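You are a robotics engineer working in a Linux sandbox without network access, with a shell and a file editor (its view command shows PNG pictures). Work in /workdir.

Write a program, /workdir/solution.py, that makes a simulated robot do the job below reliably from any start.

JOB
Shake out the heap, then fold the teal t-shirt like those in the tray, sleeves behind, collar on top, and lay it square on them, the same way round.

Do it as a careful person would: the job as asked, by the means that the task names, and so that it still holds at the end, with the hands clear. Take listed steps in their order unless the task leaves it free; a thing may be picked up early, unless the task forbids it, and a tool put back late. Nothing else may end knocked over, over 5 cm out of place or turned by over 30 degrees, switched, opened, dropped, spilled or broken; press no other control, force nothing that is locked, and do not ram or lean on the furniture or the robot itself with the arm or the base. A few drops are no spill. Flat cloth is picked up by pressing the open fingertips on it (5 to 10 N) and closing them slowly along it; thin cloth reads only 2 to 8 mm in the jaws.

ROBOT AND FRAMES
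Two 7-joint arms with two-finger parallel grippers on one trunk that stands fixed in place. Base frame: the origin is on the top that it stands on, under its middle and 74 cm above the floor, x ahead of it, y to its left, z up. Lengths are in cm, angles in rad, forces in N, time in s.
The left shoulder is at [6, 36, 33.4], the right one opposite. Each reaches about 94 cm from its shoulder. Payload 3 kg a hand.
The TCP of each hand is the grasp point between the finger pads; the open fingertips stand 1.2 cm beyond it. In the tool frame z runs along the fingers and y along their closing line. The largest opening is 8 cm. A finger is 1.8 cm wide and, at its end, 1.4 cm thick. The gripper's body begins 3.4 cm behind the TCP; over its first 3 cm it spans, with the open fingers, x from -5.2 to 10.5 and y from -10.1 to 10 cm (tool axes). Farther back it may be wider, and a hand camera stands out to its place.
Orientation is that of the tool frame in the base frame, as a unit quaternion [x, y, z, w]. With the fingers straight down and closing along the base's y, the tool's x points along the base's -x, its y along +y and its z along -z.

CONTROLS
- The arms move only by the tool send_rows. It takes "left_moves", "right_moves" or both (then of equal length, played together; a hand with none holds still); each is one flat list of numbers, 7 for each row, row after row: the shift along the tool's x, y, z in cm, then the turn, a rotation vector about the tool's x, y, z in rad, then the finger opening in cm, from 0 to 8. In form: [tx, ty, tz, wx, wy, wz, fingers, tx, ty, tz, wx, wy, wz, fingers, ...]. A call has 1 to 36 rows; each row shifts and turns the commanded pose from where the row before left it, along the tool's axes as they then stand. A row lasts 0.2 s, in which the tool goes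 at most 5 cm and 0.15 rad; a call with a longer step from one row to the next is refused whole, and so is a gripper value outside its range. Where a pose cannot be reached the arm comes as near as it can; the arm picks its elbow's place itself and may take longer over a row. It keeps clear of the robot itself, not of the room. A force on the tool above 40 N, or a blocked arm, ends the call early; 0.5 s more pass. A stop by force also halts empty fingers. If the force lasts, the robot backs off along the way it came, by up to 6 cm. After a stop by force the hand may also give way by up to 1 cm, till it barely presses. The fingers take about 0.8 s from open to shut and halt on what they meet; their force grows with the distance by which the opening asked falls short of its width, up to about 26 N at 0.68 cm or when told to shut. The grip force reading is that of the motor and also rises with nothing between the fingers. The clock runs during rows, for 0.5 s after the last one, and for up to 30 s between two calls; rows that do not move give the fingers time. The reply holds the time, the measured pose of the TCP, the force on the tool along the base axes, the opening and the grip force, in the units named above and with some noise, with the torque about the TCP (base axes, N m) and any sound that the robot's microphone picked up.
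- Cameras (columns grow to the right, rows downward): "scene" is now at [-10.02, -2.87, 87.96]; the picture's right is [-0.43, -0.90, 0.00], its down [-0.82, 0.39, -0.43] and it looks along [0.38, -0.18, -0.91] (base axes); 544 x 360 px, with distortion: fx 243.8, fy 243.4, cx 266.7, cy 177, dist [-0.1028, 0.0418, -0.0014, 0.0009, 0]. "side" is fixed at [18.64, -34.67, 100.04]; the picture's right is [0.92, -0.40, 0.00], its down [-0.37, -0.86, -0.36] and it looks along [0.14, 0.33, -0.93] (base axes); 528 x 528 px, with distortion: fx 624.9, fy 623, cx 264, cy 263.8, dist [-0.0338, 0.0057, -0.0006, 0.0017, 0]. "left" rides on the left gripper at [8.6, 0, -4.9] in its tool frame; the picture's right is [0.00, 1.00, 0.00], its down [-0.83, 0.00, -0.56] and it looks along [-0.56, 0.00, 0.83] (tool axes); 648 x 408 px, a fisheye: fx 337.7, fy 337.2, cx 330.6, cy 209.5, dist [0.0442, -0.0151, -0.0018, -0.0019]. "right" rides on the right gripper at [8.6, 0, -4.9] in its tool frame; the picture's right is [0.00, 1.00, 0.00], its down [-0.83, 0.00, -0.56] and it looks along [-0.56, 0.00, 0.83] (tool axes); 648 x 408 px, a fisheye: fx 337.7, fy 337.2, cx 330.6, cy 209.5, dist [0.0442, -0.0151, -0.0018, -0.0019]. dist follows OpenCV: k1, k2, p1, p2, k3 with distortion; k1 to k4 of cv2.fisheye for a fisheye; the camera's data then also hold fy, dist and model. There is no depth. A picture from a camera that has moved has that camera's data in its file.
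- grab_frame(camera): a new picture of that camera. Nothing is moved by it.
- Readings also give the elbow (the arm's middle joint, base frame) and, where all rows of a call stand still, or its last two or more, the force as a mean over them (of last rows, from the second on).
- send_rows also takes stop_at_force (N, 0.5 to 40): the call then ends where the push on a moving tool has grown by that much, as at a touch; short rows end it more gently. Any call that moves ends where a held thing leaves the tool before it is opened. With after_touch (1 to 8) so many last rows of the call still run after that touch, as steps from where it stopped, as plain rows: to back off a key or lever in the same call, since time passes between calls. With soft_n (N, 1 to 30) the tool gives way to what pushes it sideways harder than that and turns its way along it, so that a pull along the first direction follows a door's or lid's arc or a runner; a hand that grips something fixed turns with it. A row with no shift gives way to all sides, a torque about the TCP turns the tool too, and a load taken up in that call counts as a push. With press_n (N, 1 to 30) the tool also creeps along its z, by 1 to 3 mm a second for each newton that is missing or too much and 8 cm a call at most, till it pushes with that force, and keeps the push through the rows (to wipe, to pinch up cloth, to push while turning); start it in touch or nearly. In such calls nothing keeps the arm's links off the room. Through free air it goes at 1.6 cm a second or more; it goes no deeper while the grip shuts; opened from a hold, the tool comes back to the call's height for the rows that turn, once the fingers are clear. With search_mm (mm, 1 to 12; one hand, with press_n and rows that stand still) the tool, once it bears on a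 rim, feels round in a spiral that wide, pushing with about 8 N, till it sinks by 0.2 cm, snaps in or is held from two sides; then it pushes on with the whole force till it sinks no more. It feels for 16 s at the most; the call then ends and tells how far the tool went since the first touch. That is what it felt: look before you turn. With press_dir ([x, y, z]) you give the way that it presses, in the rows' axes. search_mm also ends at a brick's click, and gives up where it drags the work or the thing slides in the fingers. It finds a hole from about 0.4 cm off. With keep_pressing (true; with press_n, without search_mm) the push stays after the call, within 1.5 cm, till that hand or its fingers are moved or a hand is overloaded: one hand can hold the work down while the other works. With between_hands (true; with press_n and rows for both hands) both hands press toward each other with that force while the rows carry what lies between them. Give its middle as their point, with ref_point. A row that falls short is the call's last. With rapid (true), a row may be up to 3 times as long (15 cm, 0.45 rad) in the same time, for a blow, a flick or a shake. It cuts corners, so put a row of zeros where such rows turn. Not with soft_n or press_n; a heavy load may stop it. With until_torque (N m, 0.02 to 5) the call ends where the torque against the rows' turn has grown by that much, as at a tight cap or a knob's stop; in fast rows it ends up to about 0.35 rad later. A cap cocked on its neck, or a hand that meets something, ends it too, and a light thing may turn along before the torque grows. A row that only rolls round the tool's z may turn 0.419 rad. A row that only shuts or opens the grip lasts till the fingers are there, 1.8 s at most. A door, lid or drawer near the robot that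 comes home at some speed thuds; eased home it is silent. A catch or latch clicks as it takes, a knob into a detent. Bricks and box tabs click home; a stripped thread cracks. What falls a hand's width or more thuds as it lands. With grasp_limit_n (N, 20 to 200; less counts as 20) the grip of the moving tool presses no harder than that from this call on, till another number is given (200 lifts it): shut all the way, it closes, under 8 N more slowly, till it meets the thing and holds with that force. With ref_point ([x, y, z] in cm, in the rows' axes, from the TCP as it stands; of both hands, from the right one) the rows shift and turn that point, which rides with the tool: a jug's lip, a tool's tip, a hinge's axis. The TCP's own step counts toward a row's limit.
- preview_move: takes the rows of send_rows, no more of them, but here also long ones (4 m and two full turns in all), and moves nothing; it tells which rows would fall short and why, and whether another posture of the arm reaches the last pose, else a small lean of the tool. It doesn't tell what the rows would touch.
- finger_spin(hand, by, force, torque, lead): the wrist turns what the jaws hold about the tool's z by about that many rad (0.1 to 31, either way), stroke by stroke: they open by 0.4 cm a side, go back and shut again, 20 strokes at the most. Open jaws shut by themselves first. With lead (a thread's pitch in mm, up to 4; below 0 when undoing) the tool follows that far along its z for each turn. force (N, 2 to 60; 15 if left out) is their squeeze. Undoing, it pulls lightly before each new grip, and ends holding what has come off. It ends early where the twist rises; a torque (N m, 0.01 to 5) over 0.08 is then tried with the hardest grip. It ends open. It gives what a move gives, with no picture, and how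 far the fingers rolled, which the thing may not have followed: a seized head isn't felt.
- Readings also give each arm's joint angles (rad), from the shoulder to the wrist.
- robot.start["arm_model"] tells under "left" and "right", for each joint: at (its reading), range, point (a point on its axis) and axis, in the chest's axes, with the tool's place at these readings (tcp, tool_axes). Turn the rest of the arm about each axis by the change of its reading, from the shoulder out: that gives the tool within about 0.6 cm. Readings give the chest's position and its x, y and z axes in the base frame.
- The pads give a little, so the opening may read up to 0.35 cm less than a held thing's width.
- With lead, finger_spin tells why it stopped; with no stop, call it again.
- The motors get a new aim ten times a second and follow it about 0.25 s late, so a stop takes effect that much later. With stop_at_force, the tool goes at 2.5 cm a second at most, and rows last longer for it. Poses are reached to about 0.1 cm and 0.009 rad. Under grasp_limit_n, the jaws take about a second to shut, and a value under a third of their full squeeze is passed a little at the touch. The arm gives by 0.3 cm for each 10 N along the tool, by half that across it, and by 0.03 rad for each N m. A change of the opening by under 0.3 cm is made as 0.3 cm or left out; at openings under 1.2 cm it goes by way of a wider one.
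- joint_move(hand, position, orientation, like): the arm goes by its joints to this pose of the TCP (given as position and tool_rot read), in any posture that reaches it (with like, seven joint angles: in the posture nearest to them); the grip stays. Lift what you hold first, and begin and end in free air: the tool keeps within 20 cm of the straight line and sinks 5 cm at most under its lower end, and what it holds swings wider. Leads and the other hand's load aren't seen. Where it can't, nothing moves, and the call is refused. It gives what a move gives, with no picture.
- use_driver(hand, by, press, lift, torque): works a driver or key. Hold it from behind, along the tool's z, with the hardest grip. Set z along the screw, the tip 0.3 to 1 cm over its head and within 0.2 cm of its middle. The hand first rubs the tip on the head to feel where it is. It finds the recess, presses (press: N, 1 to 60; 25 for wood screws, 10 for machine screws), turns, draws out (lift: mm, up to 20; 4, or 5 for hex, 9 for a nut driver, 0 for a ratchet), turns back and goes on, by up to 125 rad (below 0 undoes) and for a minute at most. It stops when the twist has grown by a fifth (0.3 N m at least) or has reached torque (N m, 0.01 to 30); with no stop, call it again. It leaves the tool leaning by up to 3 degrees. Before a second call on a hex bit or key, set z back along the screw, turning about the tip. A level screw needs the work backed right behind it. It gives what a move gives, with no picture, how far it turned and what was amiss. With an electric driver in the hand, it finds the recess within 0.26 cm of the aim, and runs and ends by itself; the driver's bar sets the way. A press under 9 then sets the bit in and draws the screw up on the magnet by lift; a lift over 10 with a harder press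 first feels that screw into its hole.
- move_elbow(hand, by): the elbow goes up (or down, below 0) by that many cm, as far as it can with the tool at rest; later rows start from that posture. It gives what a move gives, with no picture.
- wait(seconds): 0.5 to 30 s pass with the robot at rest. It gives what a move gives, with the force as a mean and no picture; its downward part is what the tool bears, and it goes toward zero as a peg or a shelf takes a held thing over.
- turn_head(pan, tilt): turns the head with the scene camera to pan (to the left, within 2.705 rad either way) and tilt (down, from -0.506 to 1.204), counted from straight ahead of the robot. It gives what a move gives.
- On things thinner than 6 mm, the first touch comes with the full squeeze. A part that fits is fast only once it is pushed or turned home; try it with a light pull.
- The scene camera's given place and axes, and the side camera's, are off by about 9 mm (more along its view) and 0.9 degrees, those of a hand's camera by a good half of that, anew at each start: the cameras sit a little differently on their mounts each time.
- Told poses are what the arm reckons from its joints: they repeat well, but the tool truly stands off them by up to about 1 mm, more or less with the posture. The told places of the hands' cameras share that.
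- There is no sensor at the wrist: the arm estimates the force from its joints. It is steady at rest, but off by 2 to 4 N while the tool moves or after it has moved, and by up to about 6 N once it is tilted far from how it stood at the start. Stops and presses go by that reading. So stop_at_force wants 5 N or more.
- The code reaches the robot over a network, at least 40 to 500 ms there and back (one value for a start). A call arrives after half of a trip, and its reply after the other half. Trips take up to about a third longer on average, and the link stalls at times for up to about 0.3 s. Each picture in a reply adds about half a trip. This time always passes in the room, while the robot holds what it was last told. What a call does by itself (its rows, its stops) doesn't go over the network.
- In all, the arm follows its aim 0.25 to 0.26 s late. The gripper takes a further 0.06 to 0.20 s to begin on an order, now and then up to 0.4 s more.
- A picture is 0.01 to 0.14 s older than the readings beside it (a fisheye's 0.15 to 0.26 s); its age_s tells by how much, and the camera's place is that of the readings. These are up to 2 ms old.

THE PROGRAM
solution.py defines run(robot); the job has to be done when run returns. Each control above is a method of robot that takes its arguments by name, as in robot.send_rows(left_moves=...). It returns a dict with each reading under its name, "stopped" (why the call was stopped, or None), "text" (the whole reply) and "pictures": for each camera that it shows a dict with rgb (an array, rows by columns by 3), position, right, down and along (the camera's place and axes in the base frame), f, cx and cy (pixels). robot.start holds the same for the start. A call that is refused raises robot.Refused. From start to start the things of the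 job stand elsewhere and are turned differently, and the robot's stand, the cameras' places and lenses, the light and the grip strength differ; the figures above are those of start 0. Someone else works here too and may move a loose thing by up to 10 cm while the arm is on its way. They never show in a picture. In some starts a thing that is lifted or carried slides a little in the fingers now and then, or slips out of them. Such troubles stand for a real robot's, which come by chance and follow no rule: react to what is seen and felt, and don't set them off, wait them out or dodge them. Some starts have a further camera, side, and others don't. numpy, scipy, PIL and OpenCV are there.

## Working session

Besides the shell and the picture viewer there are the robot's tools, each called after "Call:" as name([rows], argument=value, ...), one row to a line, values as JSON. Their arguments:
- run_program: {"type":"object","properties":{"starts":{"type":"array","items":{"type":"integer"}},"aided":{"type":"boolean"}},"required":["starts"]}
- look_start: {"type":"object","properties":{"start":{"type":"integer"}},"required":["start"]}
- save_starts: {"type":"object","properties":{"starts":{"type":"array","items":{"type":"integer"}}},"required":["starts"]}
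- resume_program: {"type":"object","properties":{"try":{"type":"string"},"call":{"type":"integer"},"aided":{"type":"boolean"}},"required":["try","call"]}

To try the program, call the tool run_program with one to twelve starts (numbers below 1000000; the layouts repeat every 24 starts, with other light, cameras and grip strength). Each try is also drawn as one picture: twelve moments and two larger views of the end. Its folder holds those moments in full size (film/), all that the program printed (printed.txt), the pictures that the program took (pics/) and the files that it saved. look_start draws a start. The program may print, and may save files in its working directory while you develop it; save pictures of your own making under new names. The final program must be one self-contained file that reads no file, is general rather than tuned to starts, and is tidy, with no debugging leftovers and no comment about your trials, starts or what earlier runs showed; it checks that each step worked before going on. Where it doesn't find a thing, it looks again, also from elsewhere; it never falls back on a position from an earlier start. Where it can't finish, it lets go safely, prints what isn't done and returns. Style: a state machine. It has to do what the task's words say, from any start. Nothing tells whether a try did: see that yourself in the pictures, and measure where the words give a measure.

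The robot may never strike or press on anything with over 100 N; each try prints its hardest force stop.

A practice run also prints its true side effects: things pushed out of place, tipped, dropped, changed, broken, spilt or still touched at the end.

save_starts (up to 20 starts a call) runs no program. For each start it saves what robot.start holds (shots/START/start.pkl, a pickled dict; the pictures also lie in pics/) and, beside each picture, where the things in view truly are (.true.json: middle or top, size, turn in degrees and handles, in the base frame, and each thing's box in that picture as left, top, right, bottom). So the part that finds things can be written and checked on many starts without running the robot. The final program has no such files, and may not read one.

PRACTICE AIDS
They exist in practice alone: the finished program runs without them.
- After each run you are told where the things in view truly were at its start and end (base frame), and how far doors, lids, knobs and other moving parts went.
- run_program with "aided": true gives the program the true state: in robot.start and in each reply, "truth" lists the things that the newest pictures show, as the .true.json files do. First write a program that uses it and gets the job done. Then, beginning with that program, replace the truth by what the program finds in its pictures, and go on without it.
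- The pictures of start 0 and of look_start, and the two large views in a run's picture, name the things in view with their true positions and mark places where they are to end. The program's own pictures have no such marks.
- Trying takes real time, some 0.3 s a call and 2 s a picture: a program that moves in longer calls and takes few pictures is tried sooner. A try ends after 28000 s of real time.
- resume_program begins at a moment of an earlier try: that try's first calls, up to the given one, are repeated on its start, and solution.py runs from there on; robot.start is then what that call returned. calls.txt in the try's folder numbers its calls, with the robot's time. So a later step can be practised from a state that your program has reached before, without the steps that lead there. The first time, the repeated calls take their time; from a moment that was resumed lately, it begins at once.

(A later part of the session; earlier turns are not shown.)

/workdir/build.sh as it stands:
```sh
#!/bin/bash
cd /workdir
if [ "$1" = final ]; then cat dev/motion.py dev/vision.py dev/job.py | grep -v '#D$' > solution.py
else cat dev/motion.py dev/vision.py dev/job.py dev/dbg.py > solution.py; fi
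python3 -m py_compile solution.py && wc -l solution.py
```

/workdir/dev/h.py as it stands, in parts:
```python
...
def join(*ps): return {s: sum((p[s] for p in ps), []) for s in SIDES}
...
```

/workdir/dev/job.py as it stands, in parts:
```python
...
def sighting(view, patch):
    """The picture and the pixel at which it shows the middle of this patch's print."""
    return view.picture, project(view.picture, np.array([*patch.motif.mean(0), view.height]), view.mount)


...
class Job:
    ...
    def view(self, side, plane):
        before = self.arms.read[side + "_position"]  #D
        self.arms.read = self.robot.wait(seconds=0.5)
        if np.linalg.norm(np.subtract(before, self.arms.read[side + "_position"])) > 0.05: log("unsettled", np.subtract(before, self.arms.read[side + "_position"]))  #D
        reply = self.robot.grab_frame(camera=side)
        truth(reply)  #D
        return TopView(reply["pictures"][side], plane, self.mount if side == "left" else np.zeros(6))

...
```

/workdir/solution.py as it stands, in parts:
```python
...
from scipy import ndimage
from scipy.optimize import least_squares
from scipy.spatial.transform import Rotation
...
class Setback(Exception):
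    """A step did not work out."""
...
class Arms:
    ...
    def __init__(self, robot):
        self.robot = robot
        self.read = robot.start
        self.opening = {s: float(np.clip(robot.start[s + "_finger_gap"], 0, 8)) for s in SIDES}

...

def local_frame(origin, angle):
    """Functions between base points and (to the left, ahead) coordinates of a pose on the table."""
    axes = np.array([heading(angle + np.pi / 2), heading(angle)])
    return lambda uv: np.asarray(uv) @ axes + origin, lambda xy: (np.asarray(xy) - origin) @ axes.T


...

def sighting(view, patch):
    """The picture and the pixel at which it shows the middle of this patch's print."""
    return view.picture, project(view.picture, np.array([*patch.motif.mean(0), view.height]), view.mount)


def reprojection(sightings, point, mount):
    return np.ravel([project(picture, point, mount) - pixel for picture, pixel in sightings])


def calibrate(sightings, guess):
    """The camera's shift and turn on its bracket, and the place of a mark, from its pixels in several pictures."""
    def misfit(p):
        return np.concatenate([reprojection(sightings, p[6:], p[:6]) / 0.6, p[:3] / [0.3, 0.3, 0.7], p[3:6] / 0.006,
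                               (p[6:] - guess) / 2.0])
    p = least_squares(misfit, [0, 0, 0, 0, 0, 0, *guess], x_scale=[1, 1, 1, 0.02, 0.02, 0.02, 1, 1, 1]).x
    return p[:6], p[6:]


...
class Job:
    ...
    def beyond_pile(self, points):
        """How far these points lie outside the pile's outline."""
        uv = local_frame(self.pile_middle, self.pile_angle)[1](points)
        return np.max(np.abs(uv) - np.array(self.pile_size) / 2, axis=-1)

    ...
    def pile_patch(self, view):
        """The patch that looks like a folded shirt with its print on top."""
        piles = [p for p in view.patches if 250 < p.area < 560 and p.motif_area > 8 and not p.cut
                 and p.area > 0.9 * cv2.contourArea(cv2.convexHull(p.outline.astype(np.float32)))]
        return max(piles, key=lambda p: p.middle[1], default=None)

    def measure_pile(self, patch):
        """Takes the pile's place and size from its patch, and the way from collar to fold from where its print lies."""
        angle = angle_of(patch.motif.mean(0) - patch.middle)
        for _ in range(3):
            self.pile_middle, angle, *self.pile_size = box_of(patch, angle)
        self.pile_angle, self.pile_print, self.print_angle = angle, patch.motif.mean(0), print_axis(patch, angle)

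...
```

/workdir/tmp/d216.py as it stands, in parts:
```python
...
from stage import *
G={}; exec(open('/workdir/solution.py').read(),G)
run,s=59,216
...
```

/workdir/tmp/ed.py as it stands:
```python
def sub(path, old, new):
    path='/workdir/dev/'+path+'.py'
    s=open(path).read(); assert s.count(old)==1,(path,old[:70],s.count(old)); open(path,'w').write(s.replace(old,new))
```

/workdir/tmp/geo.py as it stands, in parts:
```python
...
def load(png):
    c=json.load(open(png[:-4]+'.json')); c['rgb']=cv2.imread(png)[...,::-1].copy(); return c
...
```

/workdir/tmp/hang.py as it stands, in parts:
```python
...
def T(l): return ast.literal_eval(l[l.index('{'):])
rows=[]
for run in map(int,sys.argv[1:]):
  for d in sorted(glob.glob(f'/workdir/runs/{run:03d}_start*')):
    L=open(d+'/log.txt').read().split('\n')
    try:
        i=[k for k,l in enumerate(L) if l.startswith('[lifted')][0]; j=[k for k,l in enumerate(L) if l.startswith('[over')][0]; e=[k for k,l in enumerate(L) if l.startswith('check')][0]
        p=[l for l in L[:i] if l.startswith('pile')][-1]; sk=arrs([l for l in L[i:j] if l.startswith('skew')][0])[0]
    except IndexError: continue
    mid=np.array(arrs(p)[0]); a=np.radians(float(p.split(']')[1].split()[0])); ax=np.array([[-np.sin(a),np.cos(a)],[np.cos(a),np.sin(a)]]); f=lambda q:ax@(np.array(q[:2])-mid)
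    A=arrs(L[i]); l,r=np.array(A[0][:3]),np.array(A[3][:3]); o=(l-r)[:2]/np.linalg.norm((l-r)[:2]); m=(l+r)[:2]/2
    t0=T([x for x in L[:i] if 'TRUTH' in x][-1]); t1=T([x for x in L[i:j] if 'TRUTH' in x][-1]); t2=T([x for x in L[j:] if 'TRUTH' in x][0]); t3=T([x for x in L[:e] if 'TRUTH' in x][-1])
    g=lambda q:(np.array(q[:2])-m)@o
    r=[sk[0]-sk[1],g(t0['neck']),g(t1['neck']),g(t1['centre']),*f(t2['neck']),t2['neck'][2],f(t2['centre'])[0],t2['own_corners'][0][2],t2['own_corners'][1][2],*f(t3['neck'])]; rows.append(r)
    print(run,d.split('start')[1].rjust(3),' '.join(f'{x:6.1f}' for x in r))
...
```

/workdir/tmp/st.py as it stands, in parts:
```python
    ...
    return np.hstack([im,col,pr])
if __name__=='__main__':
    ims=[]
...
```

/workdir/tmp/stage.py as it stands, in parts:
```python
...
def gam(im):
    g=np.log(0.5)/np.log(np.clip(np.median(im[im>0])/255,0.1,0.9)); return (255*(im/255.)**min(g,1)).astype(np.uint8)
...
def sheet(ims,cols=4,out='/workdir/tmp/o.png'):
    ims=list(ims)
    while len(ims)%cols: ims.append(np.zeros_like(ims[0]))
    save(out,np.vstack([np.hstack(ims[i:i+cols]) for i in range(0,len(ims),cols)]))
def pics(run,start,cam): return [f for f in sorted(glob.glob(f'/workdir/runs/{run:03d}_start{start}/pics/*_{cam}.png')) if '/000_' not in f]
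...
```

View /workdir/tmp/o.png

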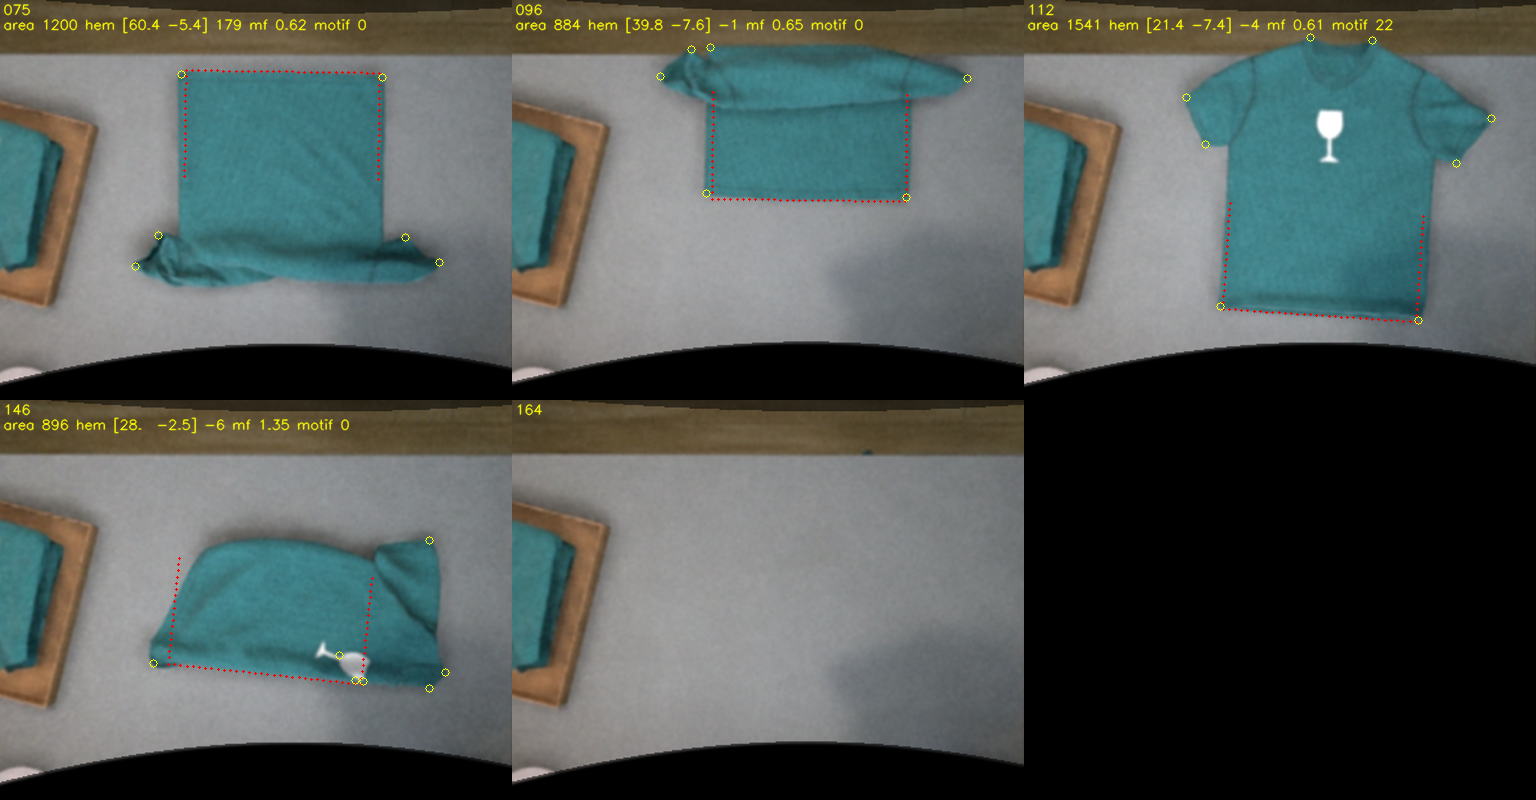

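```bash
cd /workdir/tmp && cat > corn.py <<'E'
import sys,re,json,ast,glob,numpy as np
def arrs(l): return [json.loads(x) for x in re.findall(r'\[[-\d][^\]\[]*\]',l)]
def T(l): return ast.literal_eval(l[l.index('{'):])
rows=[]
for f in sorted(glob.glob('/workdir/runs/0[3-5]*_start*/log.txt')):
    L=open(f).read().split('\n')
    for i,l in enumerate(L):
        if not l.startswith('corners'): continue
        A=arrs(l)
        try: span,flank=map(float,l.split()[1:3]); hem,sl,low=map(np.array,A[:3]); t=T([x for x in L[:i] if 'TRUTH' in x][-1])
        except Exception: continue
        oc=np.array(t['own_corners'])[:,:2]; nm=['H0','H1','S0','S1','N']; pts=np.vstack([oc,t['neck'][:2]])
        def w(p): d=np.linalg.norm(pts-p,axis=1); return f'{nm[d.argmin()]}:{d.min():.0f}'
        area=float([x for x in L[:i] if x.startswith('inspect area')][-1].split()[2])
        nxt=[x for x in L[i:] if x.startswith('[STATE')][:4]; after=[x for x in L[i:] if x.startswith('inspect area')][:1]
        d=(sl-hem)/np.linalg.norm(sl-hem); h=abs(d[0]*(low-hem)[1]-d[1]*(low-hem)[0])
        rows.append((flank,f"{f.split('/')[3]:14s} span {span:5.1f} flank {flank:5.1f} held {np.linalg.norm(sl-hem):5.1f} drop {h:5.1f} area {area:5.0f} | hem={w(hem)} sleeve={w(sl)} lowest={w(low)} | {' '.join(x.split(']')[0][7:] for x in nxt)} | {' '.join(after[0].split()[2:3]+after[0].split()[6:10]) if after else ''}"))
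rows.sort()
for r in rows: print(r[1])
E
python3 corn.py > corn.txt; wc -l corn.txt; awk '{print}' corn.txt | cut -c1-200 | (head -42; echo ...; tail -8); echo; echo "not both sleeves:"; grep -vE 'sleeve=S.:[0-6] lowest=S.:[0-6] ' corn.txt | cut -c1-200
```

```text
38 corn.txt
051_start147   span  41.8 flank  23.7 held  45.6 drop  21.6 area   806 | hem=H1:1 sleeve=N:6 lowest=H0:1 | shake_out hang take_end open_out | 962.64 [44.58, 6.08] -103.47 1.2
051_start143   span  32.8 flank  24.9 held  27.6 drop  24.3 area   520 | hem=S0:19 sleeve=S1:1 lowest=H0:0 | shake_out hang withdraw | 
051_start149   span  32.2 flank  25.2 held  28.5 drop  24.2 area   535 | hem=S0:17 sleeve=S1:1 lowest=H0:0 | shake_out hang take_end hang | 
051_start146   span  31.6 flank  25.3 held  27.8 drop  24.1 area   521 | hem=N:17 sleeve=S1:1 lowest=H0:0 | shake_out hang take_end hang | 
051_start141   span  33.1 flank  25.5 held  28.0 drop  24.7 area   540 | hem=S0:14 sleeve=S1:0 lowest=H0:0 | shake_out withdraw | 
056_start159   span  32.7 flank  29.1 held  49.3 drop  18.7 area   540 | hem=S1:2 sleeve=S0:1 lowest=H1:0 | shake_out hang take_end open_out | 932.48 [46.81, 5.94] -110.86 1.39
051_start142   span  41.3 flank  29.8 held  48.4 drop  25.3 area   880 | hem=H1:0 sleeve=N:8 lowest=H0:2 | shake_out hang take_end open_out | 882.16 [48.94, -21.07] 148.36 1.35
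051_start142   span  40.4 flank  30.6 held  50.3 drop  24.6 area   882 | hem=H0:1 sleeve=S0:7 lowest=S1:1 | shake_out hang take_end open_out | 958.56 [56.84, -11.89] 172.59 0.29
056_start154   span  49.1 flank  30.7 held  50.9 drop  28.7 area  1020 | hem=H0:1 sleeve=S0:2 lowest=S1:1 | lay_out inspect draw_flat inspect | 928.6 [36.39, -8.39] -2.67 0.32
051_start151   span  47.6 flank  30.8 held  48.8 drop  28.8 area   923 | hem=H1:0 sleeve=S1:0 lowest=S0:1 | lay_out inspect draw_flat inspect | 955.32 [38.26, -9.45] -1.08 0.27
051_start150   span  48.7 flank  31.0 held  50.3 drop  29.0 area  1009 | hem=H0:0 sleeve=S0:2 lowest=S1:1 | lay_out inspect draw_flat inspect | 1022.88 [38.45, -6.84] -4.37 0.38
056_start155   span  48.2 flank  31.2 held  51.3 drop  28.6 area   991 | hem=H0:1 sleeve=S0:1 lowest=S1:1 | lay_out inspect draw_flat recover | 1030.0 [38.64, -10.42] -2.65 0.42
056_start156   span  48.7 flank  31.3 held  51.2 drop  28.9 area  1034 | hem=H0:1 sleeve=S0:2 lowest=S1:2 | lay_out inspect draw_flat inspect | 1051.44 [38.03, -8.25] -1.48 0.47
056_start159   span  46.8 flank  31.4 held  51.1 drop  28.2 area   932 | hem=H1:1 sleeve=S1:1 lowest=S0:1 | lay_out inspect draw_flat inspect | 951.36 [37.52, -9.26] 1.69 0.32
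056_start162   span  48.2 flank  31.4 held  51.2 drop  28.8 area  1035 | hem=H0:1 sleeve=S0:2 lowest=S1:1 | lay_out inspect draw_flat recover | 1036.36 [38.14, -7.39] -3.75 0.35
051_start144   span  48.8 flank  31.6 held  50.9 drop  29.3 area  1030 | hem=H0:1 sleeve=S0:2 lowest=S1:1 | lay_out inspect draw_flat inspect | 942.88 [36.33, -8.11] -2.34 0.44
051_start141   span  48.2 flank  31.8 held  50.9 drop  29.2 area  1020 | hem=H0:0 sleeve=S0:1 lowest=S1:1 | lay_out inspect draw_flat inspect | 933.92 [36.47, -7.27] -3.82 0.4
051_start142   span  47.4 flank  31.9 held  49.8 drop  29.3 area   983 | hem=H0:0 sleeve=S0:1 lowest=S1:1 | lay_out inspect draw_flat inspect | 1016.72 [38.11, -7.23] -3.2 0.35
056_start161   span  49.5 flank  32.0 held  51.3 drop  29.8 area  1047 | hem=H0:1 sleeve=S0:2 lowest=S1:2 | lay_out inspect draw_flat inspect | 1095.72 [37.77, -7.84] -3.27 0.54
056_start188   span  48.8 flank  32.0 held  50.8 drop  29.7 area  1021 | hem=H0:0 sleeve=S0:2 lowest=S1:1 | lay_out inspect draw_flat inspect | 883.76 [34.27, -7.93] -2.32 0.34
051_start142   span  48.5 flank  32.2 held  45.7 drop  31.1 area   958 | hem=H1:2 sleeve=S1:2 lowest=S0:1 | withdraw | 
051_start148   span  48.8 flank  32.3 held  52.2 drop  29.4 area  1018 | hem=H0:1 sleeve=S0:2 lowest=S1:1 | lay_out inspect draw_flat inspect | 1044.96 [37.65, -8.29] -2.66 0.36
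051_start149   span  48.4 flank  32.6 held  49.7 drop  30.3 area  1008 | hem=H0:1 sleeve=S0:1 lowest=S1:1 | lay_out inspect draw_flat recover | 921.12 [37.03, -7.02] -3.17 0.36
051_start146   span  48.4 flank  32.7 held  50.4 drop  30.1 area  1004 | hem=H0:0 sleeve=S0:1 lowest=S1:1 | lay_out inspect draw_flat inspect | 988.8 [38.93, -7.81] -3.86 0.37
051_start143   span  49.8 flank  32.7 held  52.0 drop  30.3 area  1080 | hem=H0:1 sleeve=S0:2 lowest=S1:2 | lay_out inspect draw_flat inspect | 966.48 [35.96, -8.17] -2.52 0.48
051_start150   span  48.9 flank  32.7 held  49.9 drop  30.5 area  1011 | hem=H1:0 sleeve=S1:1 lowest=S0:2 | lay_out inspect draw_flat inspect | 1028.2 [37.32, -9.43] 0.04 0.43
051_start148   span  49.9 flank  32.8 held  50.4 drop  30.8 area  1010 | hem=H1:0 sleeve=S1:1 lowest=S0:2 | lay_out inspect draw_flat inspect | 1088.32 [37.17, -8.83] 0.59 0.38
056_start158   span  48.8 flank  32.8 held  51.1 drop  30.2 area  1050 | hem=H0:1 sleeve=S0:2 lowest=S1:2 | lay_out inspect draw_flat inspect | 1086.68 [37.72, -9.78] -3.21 0.48
051_start164   span  48.8 flank  32.8 held  50.3 drop  30.5 area  1045 | hem=H0:0 sleeve=S0:2 lowest=S1:1 | lay_out inspect draw_flat inspect | 899.44 [33.38, -8.09] -3.7 0.43
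051_start145   span  49.4 flank  32.9 held  51.0 drop  30.6 area  1048 | hem=H0:1 sleeve=S0:2 lowest=S1:2 | lay_out inspect draw_flat inspect | 957.16 [36.01, -8.26] -1.58 0.43
051_start147   span  49.5 flank  33.0 held  52.1 drop  30.3 area   963 | hem=H0:0 sleeve=S0:0 lowest=S1:1 | lay_out inspect draw_flat inspect | 986.56 [34.83, -8.97] 1.97 0.5
051_start144   span  49.1 flank  33.1 held  49.7 drop  31.0 area  1045 | hem=H1:0 sleeve=S1:2 lowest=S0:1 | lay_out inspect draw_flat inspect | 944.88 [36.47, -9.87] 2.03 0.43
056_start153   span  49.5 flank  33.1 held  51.1 drop  30.7 area  1052 | hem=H0:1 sleeve=S0:2 lowest=S1:1 | lay_out inspect draw_flat inspect | 950.56 [36.07, -7.87] -3.04 0.4
051_start164   span  48.0 flank  33.1 held  48.2 drop  31.1 area  1037 | hem=H1:1 sleeve=S1:2 lowest=S0:1 | lay_out inspect draw_flat inspect | 861.56 [34.59, -11.16] 4.71 0.4
056_start157   span  47.6 flank  33.2 held  49.4 drop  30.6 area   996 | hem=H0:0 sleeve=S0:1 lowest=S1:1 | lay_out inspect draw_flat inspect | 902.76 [36.94, -6.64] -3.46 0.28
051_start147   span  48.6 flank  33.4 held  50.2 drop  30.9 area  1049 | hem=H0:0 sleeve=S0:2 lowest=S1:1 | lay_out inspect draw_flat inspect | 928.84 [36.67, -7.18] -4.45 0.39
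056_start152   span  49.0 flank  34.1 held  50.0 drop  31.7 area  1075 | hem=H0:0 sleeve=S0:2 lowest=S1:1 | lay_out inspect draw_flat inspect | 909.6 [37.02, -6.9] -4.59 0.35
051_start147   span  49.1 flank  34.1 held  46.5 drop  32.7 area   972 | hem=H0:3 sleeve=S0:2 lowest=S1:1 | lay_out inspect take_sleeves shake_out | 991.76 [35.0, -7.81] -0.82 0.42
...

not both sleeves:
051_start147   span  41.8 flank  23.7 held  45.6 drop  21.6 area   806 | hem=H1:1 sleeve=N:6 lowest=H0:1 | shake_out hang take_end open_out | 962.64 [44.58, 6.08] -103.47 1.2
051_start143   span  32.8 flank  24.9 held  27.6 drop  24.3 area   520 | hem=S0:19 sleeve=S1:1 lowest=H0:0 | shake_out hang withdraw | 
051_start149   span  32.2 flank  25.2 held  28.5 drop  24.2 area   535 | hem=S0:17 sleeve=S1:1 lowest=H0:0 | shake_out hang take_end hang | 
051_start146   span  31.6 flank  25.3 held  27.8 drop  24.1 area   521 | hem=N:17 sleeve=S1:1 lowest=H0:0 | shake_out hang take_end hang | 
051_start141   span  33.1 flank  25.5 held  28.0 drop  24.7 area   540 | hem=S0:14 sleeve=S1:0 lowest=H0:0 | shake_out withdraw | 
056_start159   span  32.7 flank  29.1 held  49.3 drop  18.7 area   540 | hem=S1:2 sleeve=S0:1 lowest=H1:0 | shake_out hang take_end open_out | 932.48 [46.81, 5.94] -110.86 1.39
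051_start142   span  41.3 flank  29.8 held  48.4 drop  25.3 area   880 | hem=H1:0 sleeve=N:8 lowest=H0:2 | shake_out hang take_end open_out | 882.16 [48.94, -21.07] 148.36 1.35
051_start142   span  40.4 flank  30.6 held  50.3 drop  24.6 area   882 | hem=H0:1 sleeve=S0:7 lowest=S1:1 | shake_out hang take_end open_out | 958.56 [56.84, -11.89] 172.59 0.29
```

```bash
cd /workdir && grep -H '^corners' runs/04*/log.txt runs/050*/log.txt | sed 's/runs.//; s/.log.txt:corners//' | awk '{print $3, $0}' | sort -n | cut -d' ' -f2- | (head -24; echo ...; tail -5) | cut -c1-120; diff <(sed -n '/def take_corners/,/def take_sleeves/p' old/job_050.py) <(sed -n '/def take_corners/,/def take_sleeves/p' dev/job.py); cat tmp/insp.py
```

```text
042_start39 4.85 [23.81, 14.87] [54.74, -16.91]
042_start31 3.13 [26.64, 14.19] [53.07, -26.47]
042_start42 0.47 [26.68, 20.03] [57.88, -17.03]
042_start24 0.62 [26.71, 16.85] [54.79, -22.55]
046_start69 1.0 [26.75, -31.28] [28.56, 18.56] [57.84, -19.89]
042_start36 0.58 [26.77, 21.09] [57.71, -15.62]
042_start43 1.44 [26.77, 14.32] [56.82, -24.52]
048_start116 1.67 [26.83, -35.51] [26.74, 16.06] [55.44, -23.7]
042_start36 1.05 [26.9, 21.22] [58.05, -15.47]
046_start116 1.55 [26.97, -29.47] [26.22, 21.98] [55.25, -17.28]
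042_start26 1.29 [26.99, 15.3] [58.2, -22.14]
042_start30 1.63 [27.07, 16.41] [58.71, -20.39]
044_start51 0.98 [27.09, -35.02] [26.61, 15.96] [56.44, -22.75]
042_start30 1.31 [27.11, 16.64] [58.24, -20.5]
044_start68 1.36 [27.17, -29.35] [27.13, 22.46] [56.3, -17.07]
042_start46 1.97 [27.25, 16.12] [57.98, -22.57]
042_start42 2.79 [27.37, -31.08] [54.45, 5.27]
042_start44 0.5 [27.55, 21.87] [59.01, -14.15]
046_start72 2.35 [27.67, -34.17] [28.19, 17.68] [58.73, -21.04]
044_start57 1.65 [27.77, -31.75] [26.62, 18.77] [56.66, -20.11]
042_start38 8.61 [27.82, 13.37] [49.38, -25.99]
044_start49 0.8 [27.87, -29.39] [26.58, 20.75] [56.34, -16.43]
042_start42 3.0 [27.93, -33.55] [59.33, 4.74]
044_start68 2.13 [28.09, -25.74] [26.23, 24.79] [58.87, -11.86]
...
2c2,3
<         """Takes the sleeve that hung lowest and the one that was held; hangs the shirt anew if they do not show."""
---
>         """Takes the sleeve that hung lowest and the one that was held.
>         If the lowest corner is no sleeve, the shirt is hung anew from there."""
8,10c9,12
<         misfit = abs(np.linalg.norm(lowest[0] - sleeve[0]) - 48.0) + 0.6 * abs(np.linalg.norm(lowest[0] - hem[0]) - 32.0)
<         log("corners", misfit, hem[0], sleeve[0], lowest[0])  #D
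<         if misfit > 6.0 or self.shirt.area < 780:
---
>         span, flank = (np.linalg.norm(lowest[0] - c[0]) for c in (sleeve, hem))
>         log("corners", span, flank, hem[0], sleeve[0], lowest[0])  #D
>         if not (39.5 < span < 53.5 and 14.0 < flank < 41.0) or self.shirt.area < 760:
>             self.handles = [lowest]
12c14,15
<         self.pinch(pairings(*(point + (1.7 + 0.5 * self.misses) * inward for point, inward, _ in (sleeve, lowest))), 4.0)
---
>         inset = 1.7 + 0.5 * self.misses
>         self.pinch(pairings(*(point + inset * inward for point, inward, _ in (sleeve, lowest))), 4.0)
import sys,re
from stage import *
# insp.py RUN starts... : top views taken from high up, one row per start
run=int(sys.argv[1]); starts=[a for a in sys.argv[2:] if '=' not in a]; opt=dict(a.split('=') for a in sys.argv[2:] if '=' in a)
n=int(opt.get('n',6)); res=float(opt.get('res',4.0)); skip=int(opt.get('skip',0))
rows=[]
for s in starts:
    ims=[]
    for f in pics(run,s,'left'):
        c=load(f)
        if c['position'][2]>58.5 and c['position'][1]<10 and int(f.split('/')[-1][:3])>38:
            ims.append(tile(f,f"{s}:{f.split('/')[-1][:3]}",res,(12,70,-36,30)))
    ims=ims[skip:skip+n]
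    while len(ims)<n: ims.append(np.zeros((int(58*res),int(66*res),3),np.uint8))
    rows+=ims
sheet(rows,int(opt.get('c',n)))
```

```bash
cd /workdir/tmp && sed -i 's/try: span,flank=map(float,l.split()\[1:3\]); hem,sl,low=map(np.array,A\[:3\]);/try: hem,sl,low=map(np.array,A[:3]); span,flank=np.linalg.norm(low-sl),np.linalg.norm(low-hem);/' corn.py && python3 corn.py > corn.txt; wc -l corn.txt; awk '$5<30.5 || $3<46.5 || $5>35' corn.txt | cut -c1-190; echo; echo "not both sleeves, though nominal:"; awk '!($5<30.5 || $3<46.5 || $5>35)' corn.txt | grep -vE 'sleeve=S.:[0-6] lowest=S.:[0-6] ' | cut -c1-190
```

```text
87 corn.txt
050_start74    span  48.9 flank  19.4 held  48.9 drop  19.0 area   851 | hem=H0:0 sleeve=S0:2 lowest=S1:1 | shake_out hang take_end open_out | 553.6 [28.09, -12.1] -0.01 1.37
051_start147   span  41.8 flank  23.7 held  45.6 drop  21.6 area   806 | hem=H1:1 sleeve=N:6 lowest=H0:1 | shake_out hang take_end open_out | 962.64 [44.58, 6.08] -103.47 1.2
051_start143   span  32.8 flank  24.9 held  27.6 drop  24.3 area   520 | hem=S0:19 sleeve=S1:1 lowest=H0:0 | shake_out hang withdraw | 
051_start149   span  32.2 flank  25.2 held  28.5 drop  24.2 area   535 | hem=S0:17 sleeve=S1:1 lowest=H0:0 | shake_out hang take_end hang | 
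051_start146   span  31.6 flank  25.3 held  27.8 drop  24.1 area   521 | hem=N:17 sleeve=S1:1 lowest=H0:0 | shake_out hang take_end hang | 
051_start141   span  33.1 flank  25.5 held  28.0 drop  24.7 area   540 | hem=S0:14 sleeve=S1:0 lowest=H0:0 | shake_out withdraw | 
050_start74    span  34.8 flank  28.4 held  50.8 drop  18.7 area   556 | hem=H0:0 sleeve=S0:1 lowest=H1:0 | shake_out hang take_end open_out | 559.68 [28.54, -12.86] -2.95 1.49
050_start74    span  34.5 flank  28.8 held  50.9 drop  18.7 area   560 | hem=H0:0 sleeve=S0:1 lowest=H1:0 | shake_out hang take_end open_out | 547.4 [29.25, -14.15] -4.54 1.54
056_start159   span  32.7 flank  29.2 held  49.3 drop  18.7 area   540 | hem=S1:2 sleeve=S0:1 lowest=H1:0 | shake_out hang take_end open_out | 932.48 [46.81, 5.94] -110.86 1.39
050_start74    span  34.3 flank  29.3 held  50.2 drop  19.5 area   552 | hem=H0:1 sleeve=S0:1 lowest=H1:0 | shake_out hang take_end open_out | 555.64 [28.32, -12.36] -3.01 1.5
050_start74    span  33.6 flank  29.5 held  50.8 drop  18.6 area   554 | hem=S1:2 sleeve=S0:2 lowest=H1:0 | shake_out hang take_end open_out | 552.2 [28.72, -11.7] -1.41 1.47
050_start74    span  34.3 flank  29.5 held  51.9 drop  18.5 area   547 | hem=H0:1 sleeve=S0:1 lowest=H1:0 | shake_out hang take_end shake_out | 
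051_start142   span  41.3 flank  29.8 held  48.4 drop  25.3 area   880 | hem=H1:0 sleeve=N:8 lowest=H0:2 | shake_out hang take_end open_out | 882.16 [48.94, -21.07] 148.36 1.35
050_start107   span  48.8 flank  30.2 held  51.3 drop  28.0 area   994 | hem=H0:0 sleeve=S0:2 lowest=S1:2 | lay_out inspect draw_flat inspect | 1008.6 [38.51, -10.39] -2.75 0.36
048_start74    span  48.3 flank  30.3 held  50.9 drop  28.1 area   988 | hem=H0:0 sleeve=S0:2 lowest=S1:1 | lay_out inspect draw_flat inspect | 1034.6 [37.77, -8.41] -2.01 0.32
051_start142   span  40.4 flank  30.6 held  50.3 drop  24.6 area   882 | hem=H0:1 sleeve=S0:7 lowest=S1:1 | shake_out hang take_end open_out | 958.56 [56.84, -11.89] 172.59 0.29
046_start65    span  42.3 flank  32.6 held  46.3 drop  28.8 area   917 | hem=H0:1 sleeve=S0:5 lowest=S1:1 | shake_out hang take_end open_out | 
046_start61    span  39.6 flank  34.4 held  45.6 drop  29.0 area   855 | hem=H1:3 sleeve=S1:7 lowest=S0:1 | shake_out hang take_end shake_out | 
046_start61    span  39.4 flank  34.6 held  45.3 drop  29.1 area   873 | hem=H1:4 sleeve=S1:9 lowest=S0:1 | shake_out hang take_end open_out | 854.64 [46.56, 7.34] -124.98 0.82

not both sleeves, though nominal:
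```

```bash
cd /workdir/tmp && cat > chk.py <<'E'
import sys
from stage import *
G={}; exec(open('/workdir/solution.py').read(),G)
class R: start={s+'_finger_gap':8 for s in ('left','right')}
def replay(run,s):
    C=[load(f) for f in pics(run,s,'left')]; J=G['Job'](R)
    i=[k for k,c in enumerate(C) if abs(c['position'][2]-24)<.4][0]
    J.measure_pile(J.pile_patch(G['TopView'](C[i-1],3.3,J.mount))); S=[]
    for c in C[i:i+5]:
        V=G['TopView'](c,4.0,J.mount); p=J.pile_patch(V)
        if p is not None and np.linalg.norm(p.motif.mean(0)-J.pile_print)<4.5: S.append(G['sighting'](V,p))
    J.mount,mark=G['calibrate'](S,np.array([*J.pile_print,4.0])); J.pile_top=mark[2]
    res=G['reprojection'](S,mark,J.mount)
    k=[c for c in C if abs(c['position'][2]-38)<.4 and c['position'][1]>20][-1]
    J.measure_pile(J.pile_patch(G['TopView'](k,J.pile_top-.7,J.mount)))
    return J,C,len(S),res
if __name__=='__main__':
  for run in map(int,sys.argv[1:]):
    for d in sorted(glob.glob(f'/workdir/runs/{run:03d}_start*')):
        s=d.split('start')[1]; J,C,n,res=replay(run,s); sg=[]
        for c in [c for c in C if abs(c['position'][2]-42)<.4 and c['position'][1]>10][-2:]:
            V=G['TopView'](c,J.pile_top+1.5,J.mount); p=min(V.patches,key=lambda p:np.linalg.norm(p.middle-J.pile_middle)); sg.append(G['sighting'](V,p))
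        mark=G['least_squares'](lambda q:G['reprojection'](sg,q,J.mount),[*J.pile_print,J.pile_top]).x
        tl=G['local_frame'](J.pile_middle,J.pile_angle)[1]; aside,along=tl(mark[:2])-tl(J.pile_print)
        print(run,s,f'n {n} res {np.abs(res).max():.1f} top {J.pile_top:.2f} size {np.round(J.pile_size,1)} rise {mark[2]-J.pile_top:.2f} aside {aside:.1f} along {along:.1f} overhang {J.beyond_pile(p.outline).max():.1f} collar {aside-10*(G["print_axis"](p,J.print_angle)-J.print_angle):.1f} area {p.area:.0f}')
E
python3 chk.py 57 58 59
```

```text
57 192 n 5 res 0.4 top 3.93 size [17.8 21.9] rise 3.15 aside 0.3 along -0.7 overhang 0.6 collar 0.6 area 375
57 193 n 4 res 0.1 top 3.86 size [17.5 21.5] rise 2.78 aside 0.0 along -0.8 overhang 1.0 collar -1.7 area 368
57 194 n 5 res 0.6 top 3.75 size [17.7 21.8] rise 3.59 aside -0.7 along -1.9 overhang 2.3 collar -2.2 area 423
57 195 n 4 res 0.3 top 3.81 size [18. 22.] rise 3.20 aside 0.1 along -1.9 overhang 1.5 collar 0.4 area 418
57 196 n 5 res 0.2 top 3.86 size [17.7 21.8] rise 3.22 aside 0.3 along -0.5 overhang 1.4 collar -0.6 area 386
57 197 n 5 res 0.3 top 3.81 size [17.6 21.7] rise 3.56 aside -0.1 along -0.9 overhang 1.3 collar -0.4 area 372
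57 198 n 4 res 0.1 top 3.86 size [17.8 21.9] rise 4.25 aside -0.5 along 0.4 overhang 1.2 collar -2.5 area 373
57 199 n 4 res 0.3 top 3.87 size [17.5 21.5] rise 3.60 aside -0.4 along 1.1 overhang 1.2 collar -2.5 area 367
57 200 n 4 res 0.3 top 3.92 size [18.  22.2] rise 4.06 aside 0.5 along -1.9 overhang 1.6 collar -0.4 area 408
57 201 n 4 res 0.4 top 3.81 size [17.8 21.9] rise 3.31 aside 0.2 along -1.5 overhang 2.0 collar -0.7 area 411
57 202 n 4 res 0.2 top 3.86 size [17.6 21.6] rise 3.26 aside 0.1 along -0.1 overhang 1.8 collar -0.8 area 388
57 203 n 5 res 0.4 top 3.87 size [17.6 21.7] rise 4.21 aside -0.8 along -0.2 overhang 1.4 collar -2.0 area 370
58 204 n 4 res 0.3 top 3.96 size [17.7 21.8] rise 3.93 aside -0.4 along 0.5 overhang 1.7 collar -2.1 area 387
58 205 n 5 res 0.6 top 3.94 size [17.8 21.9] rise 3.37 aside 1.5 along -0.8 overhang 1.3 collar 1.1 area 383
58 206 n 4 res 0.3 top 3.86 size [17.7 21.7] rise 3.24 aside 0.3 along -1.8 overhang 1.5 collar 0.1 area 399
58 207 n 4 res 0.3 top 3.83 size [17.6 21.5] rise 3.04 aside 0.6 along 0.2 overhang 1.3 collar -0.8 area 372
58 208 n 5 res 0.5 top 3.78 size [17.8 21.9] rise 4.09 aside 1.0 along -2.0 overhang 1.3 collar 0.8 area 388
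58 209 n 4 res 0.6 top 3.94 size [17.9 21.9] rise 3.68 aside 0.4 along -0.6 overhang 1.1 collar 0.2 area 391
58 210 n 4 res 0.3 top 3.96 size [17.9 22. ] rise 4.20 aside -0.3 along 1.6 overhang 2.3 collar -3.1 area 410
58 211 n 4 res 0.1 top 3.93 size [17.7 21.7] rise 3.47 aside -0.1 along 0.7 overhang 1.2 collar -0.7 area 380
58 212 n 5 res 0.2 top 3.90 size [17.7 21.7] rise 3.51 aside 0.4 along -0.7 overhang 1.6 collar 0.5 area 389
58 213 n 5 res 0.3 top 3.86 size [17.8 21.8] rise 3.18 aside 0.4 along -1.4 overhang 1.0 collar -0.3 area 394
58 214 n 5 res 0.7 top 3.82 size [17.8 21.7] rise 4.02 aside -0.7 along 0.3 overhang 1.3 collar -2.0 area 381
58 215 n 4 res 0.2 top 3.87 size [17.7 21.7] rise 3.74 aside 0.5 along -0.6 overhang 1.0 collar -0.6 area 372
59 216 n 4 res 0.3 top 3.74 size [18.4 22.5] rise 1.18 aside -0.0 along -0.2 overhang -0.3 collar -0.1 area 352
59 217 n 4 res 0.3 top 3.94 size [17.9 22. ] rise 3.86 aside -0.2 along -3.1 overhang 2.1 collar -0.3 area 402
59 218 n 5 res 0.5 top 3.83 size [17.7 21.8] rise 3.49 aside 0.5 along -1.2 overhang 1.3 collar 0.3 area 403
59 220 n 4 res 0.3 top 3.92 size [18. 22.] rise 3.27 aside -0.4 along -2.6 overhang 2.2 collar -0.7 area 425
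59 222 n 4 res 0.4 top 3.85 size [17.8 21.9] rise 3.96 aside -0.3 along -0.8 overhang 1.4 collar -1.2 area 406
59 223 n 4 res 0.6 top 3.91 size [17.9 21.9] rise 3.85 aside -0.0 along -1.8 overhang 1.8 collar -0.2 area 394
59 227 n 5 res 0.2 top 3.83 size [17.8 21.7] rise 3.72 aside 0.5 along -1.8 overhang 1.0 collar 0.5 area 402
59 228 n 4 res 0.3 top 3.99 size [18.1 22.2] rise 3.98 aside -1.0 along -1.7 overhang 1.6 collar -1.3 area 404
59 231 n 4 res 0.2 top 3.83 size [17.4 21.4] rise 2.86 aside 0.1 along 0.5 overhang 0.6 collar -0.5 area 346
59 234 n 4 res 0.3 top 3.76 size [17.6 21.6] rise 3.17 aside 0.4 along -0.5 overhang 1.0 collar 0.2 area 371
59 252 n 4 res 0.2 top 3.78 size [17.8 21.8] rise 3.35 aside -0.0 along -2.1 overhang 1.3 collar 0.9 area 402
59 258 n 4 res 0.1 top 3.73 size [17.7 21.6] rise 2.83 aside 0.3 along -1.9 overhang 1.4 collar 0.3 area 412
```

```bash
cd /workdir/tmp && cat > cal.py <<'E'
import sys
from stage import *
G={}; exec(open('/workdir/solution.py').read(),G)
class R: start={s+'_finger_gap':8 for s in ('left','right')}
ims=[]
for run,s in [(59,216),(59,228),(59,231),(59,234),(58,204),(58,210),(57,193),(57,199),(57,200),(59,222)]:
    C=[load(f) for f in pics(run,s,'left')]; J=G['Job'](R)
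    i=[k for k,c in enumerate(C) if abs(c['position'][2]-24)<.4][0]
    J.measure_pile(J.pile_patch(G['TopView'](C[i-1],3.3,J.mount))); print(run,s,end=': ')
    for c in C[i:i+5]:
        V=G['TopView'](c,4.0,J.mount); p=min(V.patches,key=lambda p:np.linalg.norm(p.middle-J.pile_middle))
        print('ok ' if J.pile_patch(V) is not None else 'NO ',f'a{p.area:.0f} m{p.motif_area:.0f} cut{int(p.cut)} hull{p.area/cv2.contourArea(cv2.convexHull(p.outline.astype(np.float32))):.2f}',end=' | ')
        if s in (216,228): ims.append(cv2.resize(gam(c['rgb']),None,fx=.5,fy=.5))
    print()
sheet(ims,5)
E
python3 cal.py
```

```text
59 216: ok  a397 m24 cut0 hull0.99 | ok  a410 m23 cut0 hull0.99 | NO  a403 m25 cut1 hull0.99 | ok  a380 m24 cut0 hull1.00 | ok  a383 m23 cut0 hull0.99 | 
59 228: ok  a403 m26 cut0 hull0.98 | ok  a423 m24 cut0 hull0.99 | NO  a414 m25 cut1 hull0.99 | ok  a383 m24 cut0 hull1.00 | ok  a379 m24 cut0 hull0.99 | 
59 231: ok  a372 m24 cut0 hull0.99 | ok  a388 m21 cut0 hull0.99 | NO  a359 m22 cut1 hull1.00 | ok  a357 m21 cut0 hull1.00 | ok  a341 m20 cut0 hull0.99 | 
59 234: ok  a363 m24 cut0 hull0.99 | ok  a376 m22 cut0 hull0.99 | NO  a367 m23 cut1 hull1.00 | ok  a358 m24 cut0 hull1.00 | ok  a347 m21 cut0 hull0.99 | 
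58 204: ok  a377 m25 cut0 hull0.99 | ok  a393 m23 cut0 hull0.99 | NO  a369 m23 cut1 hull1.00 | ok  a362 m23 cut0 hull1.00 | ok  a353 m21 cut0 hull0.99 | 
58 210: ok  a402 m26 cut0 hull0.99 | ok  a419 m23 cut0 hull0.99 | NO  a404 m24 cut1 hull1.00 | ok  a373 m24 cut0 hull1.00 | ok  a367 m23 cut0 hull0.99 | 
57 193: ok  a347 m22 cut0 hull0.98 | ok  a364 m20 cut0 hull0.99 | NO  a368 m22 cut1 hull0.99 | ok  a360 m22 cut0 hull1.00 | ok  a347 m21 cut0 hull0.99 | 
57 199: ok  a359 m24 cut0 hull0.99 | ok  a376 m22 cut0 hull0.99 | NO  a358 m22 cut1 hull1.00 | ok  a353 m23 cut0 hull1.00 | ok  a339 m22 cut0 hull0.99 | 
57 200: ok  a385 m24 cut0 hull0.99 | ok  a394 m22 cut0 hull0.99 | NO  a390 m23 cut1 hull0.99 | ok  a370 m23 cut0 hull0.99 | ok  a365 m22 cut0 hull0.99 | 
59 222: ok  a382 m24 cut0 hull0.99 | ok  a394 m22 cut0 hull0.99 | NO  a362 m21 cut1 hull1.00 | ok  a359 m22 cut0 hull1.00 | ok  a348 m22 cut0 hull0.99 | 
```

View /workdir/tmp/o.png

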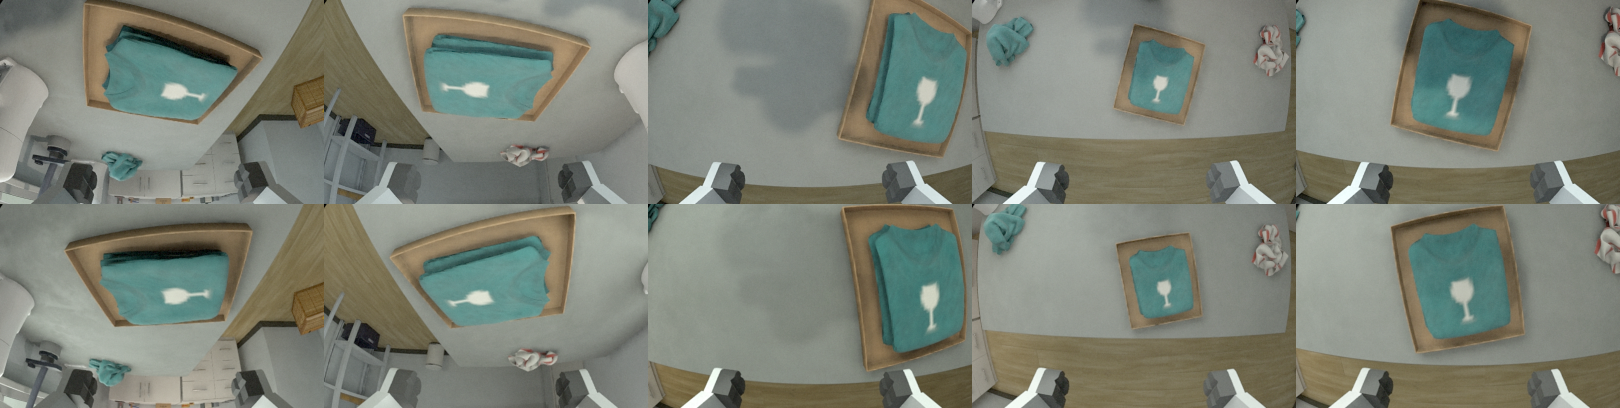

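```bash
cd /workdir/tmp && cp ../dev/job.py ../old/job_059.py && cat > p5.py <<'E'
from ed import sub
sub('job', """            patch = self.pile_patch(view)
            if patch is not None and np.linalg.norm(patch.motif.mean(0) - self.pile_print) < 4.5:
                sightings.append(sighting(view, patch))
        if len(sightings) < 3:
""", """            sightings += [sighting(view, patch) for patch in view.patches
                          if patch.motif_area > 8 and np.linalg.norm(patch.motif.mean(0) - self.pile_print) < 4.5]
        if len(sightings) < 3:
""")
sub('job', """        if mark[2] < self.pile_top + 0.7 and overhang < 2.0:
            raise Setback("the shirt is neither on the table nor on the pile")
        if overhang > 3.3 or abs(aside) > 2.3 or abs(along) > 4.3 or abs(collar_aside) > 2.6:
""", """        grown = mark[2] > self.pile_top + 1.8
        if not grown and overhang < 2.0:
            raise Setback("the shirt is neither on the table nor on the pile")
        if not grown or overhang > 3.3 or abs(aside) > 2.3 or abs(along) > 4.3 or abs(collar_aside) > 2.6:
""")
sub('job', '''        """Takes the sleeve that hung lowest and the one that was held.
        If the lowest corner is no sleeve, the shirt is hung anew from there."""''',
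'''        """Takes the sleeve that hung lowest and the one that was held. If the lowest corner is no sleeve, the shirt is
        hung anew from there; if that is in doubt, it is opened out once more, which keeps it off the table's end."""''')
sub('job', """in (sleeve, lowest))), 4.0)
        return self.lay_out
""", """in (sleeve, lowest))), 4.0)
        return self.lay_out if 45.0 < span < 51.5 and 28.5 < flank < 36.5 else self.open_out
""")
sub('job', "(2.0, 6.2, -0.3), (7.6, 4.2, -0.4)]", "(2.1, 6.2, -0.3), (8.0, 4.2, -0.4)]")
E
python3 p5.py && cd .. && ./build.sh && python3 tmp/mock.py 2>&1 | tail -3 | cut -c1-200; ./build.sh final; awk 'length>120{print FILENAME": "FNR": "length}' solution.py; cd tmp; sed -i "s/        V=G\['TopView'\](c,4.0,J.mount); p=J.pile_patch(V)/        V=G['TopView'](c,4.0,J.mount); p=min([q for q in V.patches if q.motif_area>8],key=lambda q:np.linalg.norm(q.motif.mean(0)-J.pile_print),default=None)/" chk.py; python3 chk.py 58 59; cat ../exp.py | head -60; cat ../ex/mk.sh
```

```text
1180 solution.py
[STATE withdraw] t=344.8 real=4 L [58.36, 1.43, 17.8, -1.57, -0.4, -0.15] gap=3.5 F=[0.0, 0.0, 0.0] E=[19.0, 26.0, 62.0] R [58.44, -14.39, 17.8, 1.58, -0.4, 0.1] gap=3.5 F=[0.0, 0.0, 0.0] E=[-4.0, -33

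3.701693534851074
1129 solution.py
58 204 n 5 res 0.3 top 3.96 size [17.7 21.8] rise 3.93 aside -0.4 along 0.5 overhang 1.6 collar -2.0 area 387
58 205 n 5 res 0.6 top 3.94 size [17.8 21.9] rise 3.37 aside 1.5 along -0.8 overhang 1.3 collar 1.1 area 383
58 206 n 5 res 0.3 top 3.83 size [17.7 21.8] rise 3.36 aside 0.3 along -1.9 overhang 1.5 collar 0.1 area 400
58 207 n 5 res 0.5 top 3.84 size [17.7 21.7] rise 3.35 aside 0.6 along 0.2 overhang 1.3 collar -0.9 area 379
58 208 n 5 res 0.5 top 3.78 size [17.8 21.9] rise 4.09 aside 1.0 along -2.0 overhang 1.3 collar 0.8 area 388
58 209 n 5 res 0.6 top 3.91 size [17.7 21.7] rise 3.43 aside 0.4 along -0.6 overhang 1.1 collar 0.2 area 386
58 210 n 5 res 0.5 top 3.93 size [17.7 21.7] rise 3.77 aside -0.3 along 1.7 overhang 2.3 collar -3.1 area 399
58 211 n 5 res 0.2 top 3.92 size [17.8 21.7] rise 3.63 aside -0.1 along 0.7 overhang 1.2 collar -0.7 area 383
58 212 n 5 res 0.2 top 3.90 size [17.7 21.7] rise 3.51 aside 0.4 along -0.7 overhang 1.6 collar 0.5 area 389
58 213 n 5 res 0.3 top 3.86 size [17.8 21.8] rise 3.18 aside 0.4 along -1.4 overhang 1.0 collar -0.3 area 394
58 214 n 5 res 0.7 top 3.82 size [17.8 21.7] rise 4.02 aside -0.7 along 0.3 overhang 1.3 collar -2.0 area 381
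58 215 n 5 res 0.2 top 3.90 size [17.7 21.8] rise 3.82 aside 0.5 along -0.6 overhang 1.0 collar -0.6 area 372
59 216 n 5 res 0.5 top 3.62 size [17.8 21.7] rise 0.06 aside -0.0 along -0.1 overhang -0.3 collar -0.2 area 329
59 217 n 5 res 0.5 top 3.91 size [17.7 21.7] rise 3.52 aside -0.3 along -3.1 overhang 2.1 collar -0.4 area 394
59 218 n 5 res 0.5 top 3.83 size [17.7 21.8] rise 3.49 aside 0.5 along -1.2 overhang 1.3 collar 0.3 area 403
59 220 n 5 res 0.4 top 3.84 size [17.8 21.8] rise 2.89 aside -0.4 along -2.7 overhang 2.1 collar -0.8 area 416
59 222 n 5 res 0.5 top 3.80 size [17.7 21.8] rise 3.84 aside -0.3 along -0.8 overhang 1.3 collar -1.2 area 402
59 223 n 5 res 0.6 top 3.87 size [17.7 21.8] rise 3.69 aside -0.0 along -1.8 overhang 1.8 collar -0.3 area 390
59 227 n 5 res 0.2 top 3.83 size [17.8 21.7] rise 3.72 aside 0.5 along -1.8 overhang 1.0 collar 0.5 area 402
59 228 n 5 res 0.2 top 3.88 size [17.7 21.8] rise 3.32 aside -1.0 along -1.7 overhang 1.6 collar -1.3 area 389
59 231 n 5 res 0.3 top 3.85 size [17.7 21.7] rise 3.38 aside 0.1 along 0.3 overhang 0.6 collar -0.4 area 356
59 234 n 5 res 0.3 top 3.76 size [17.7 21.6] rise 3.19 aside 0.4 along -0.5 overhang 1.0 collar 0.2 area 372
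59 252 n 5 res 0.6 top 3.72 size [17.8 21.8] rise 3.34 aside -0.0 along -2.2 overhang 1.3 collar 0.9 area 400
59 258 n 5 res 0.1 top 3.74 size [17.7 21.7] rise 2.96 aside 0.3 along -1.9 overhang 1.4 collar 0.3 area 416
"""exp.py RUN START file : builds solution.py with the survey's results of that try and the experiment's run()."""
import sys,re,json
run,start,f=int(sys.argv[1]),sys.argv[2],sys.argv[3]
L=open(f'runs/{run:03d}_start{start}/log.txt').read().split('\n')
def arrs(l): return [json.loads(x) for x in re.findall(r'\[[^\]]*\]',l)]
c=arrs([l for l in L if l.startswith('calibrate')][0]); p=[l for l in L if l.startswith('pile')][-1]
lane=float([l for l in L if l.startswith('lane')][0].split()[1]); edge=float([l for l in L if l.startswith('inspect')][0].split()[-1])
ang=float(p.split(']')[1].split()[0])
src=''.join(open(f'dev/{n}.py').read() for n in('motion','vision','job','dbg'))
src+=f'''
def restored(robot):
    if 'left_position' not in robot.start: robot.start = robot.wait(seconds=0.5)
    job = Job(robot)
    job.mount = np.array({c[0]} + [a / 57.3 for a in {c[1]}]); job.pile_top = {c[2][2]}
    job.pile_middle = np.array({arrs(p)[0]}); job.pile_angle = np.radians({ang}); job.pile_size = {arrs(p)[1]}
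    job.lane, job.edge = {lane}, {edge}
    job.pile_print = job.pile_middle + {arrs(p)[2]}
    if 'left_position' not in robot.start: robot.start = robot.wait(seconds=0.5)
    job.arms.opening = {{s: 0.0 if g < 1 else g for s, g in job.arms.opening.items()}}
    return job
'''+open(f).read()
open('solution.py','w').write(src)
#!/bin/bash
# mk.sh RUN START "args"
cd /workdir; cat ex/s0.py > ex/s1.py; printf 'def run(robot):\n    trial(robot, %s)\n' "$3" >> ex/s1.py; python3 exp.py $1 $2 ex/s1.py
```

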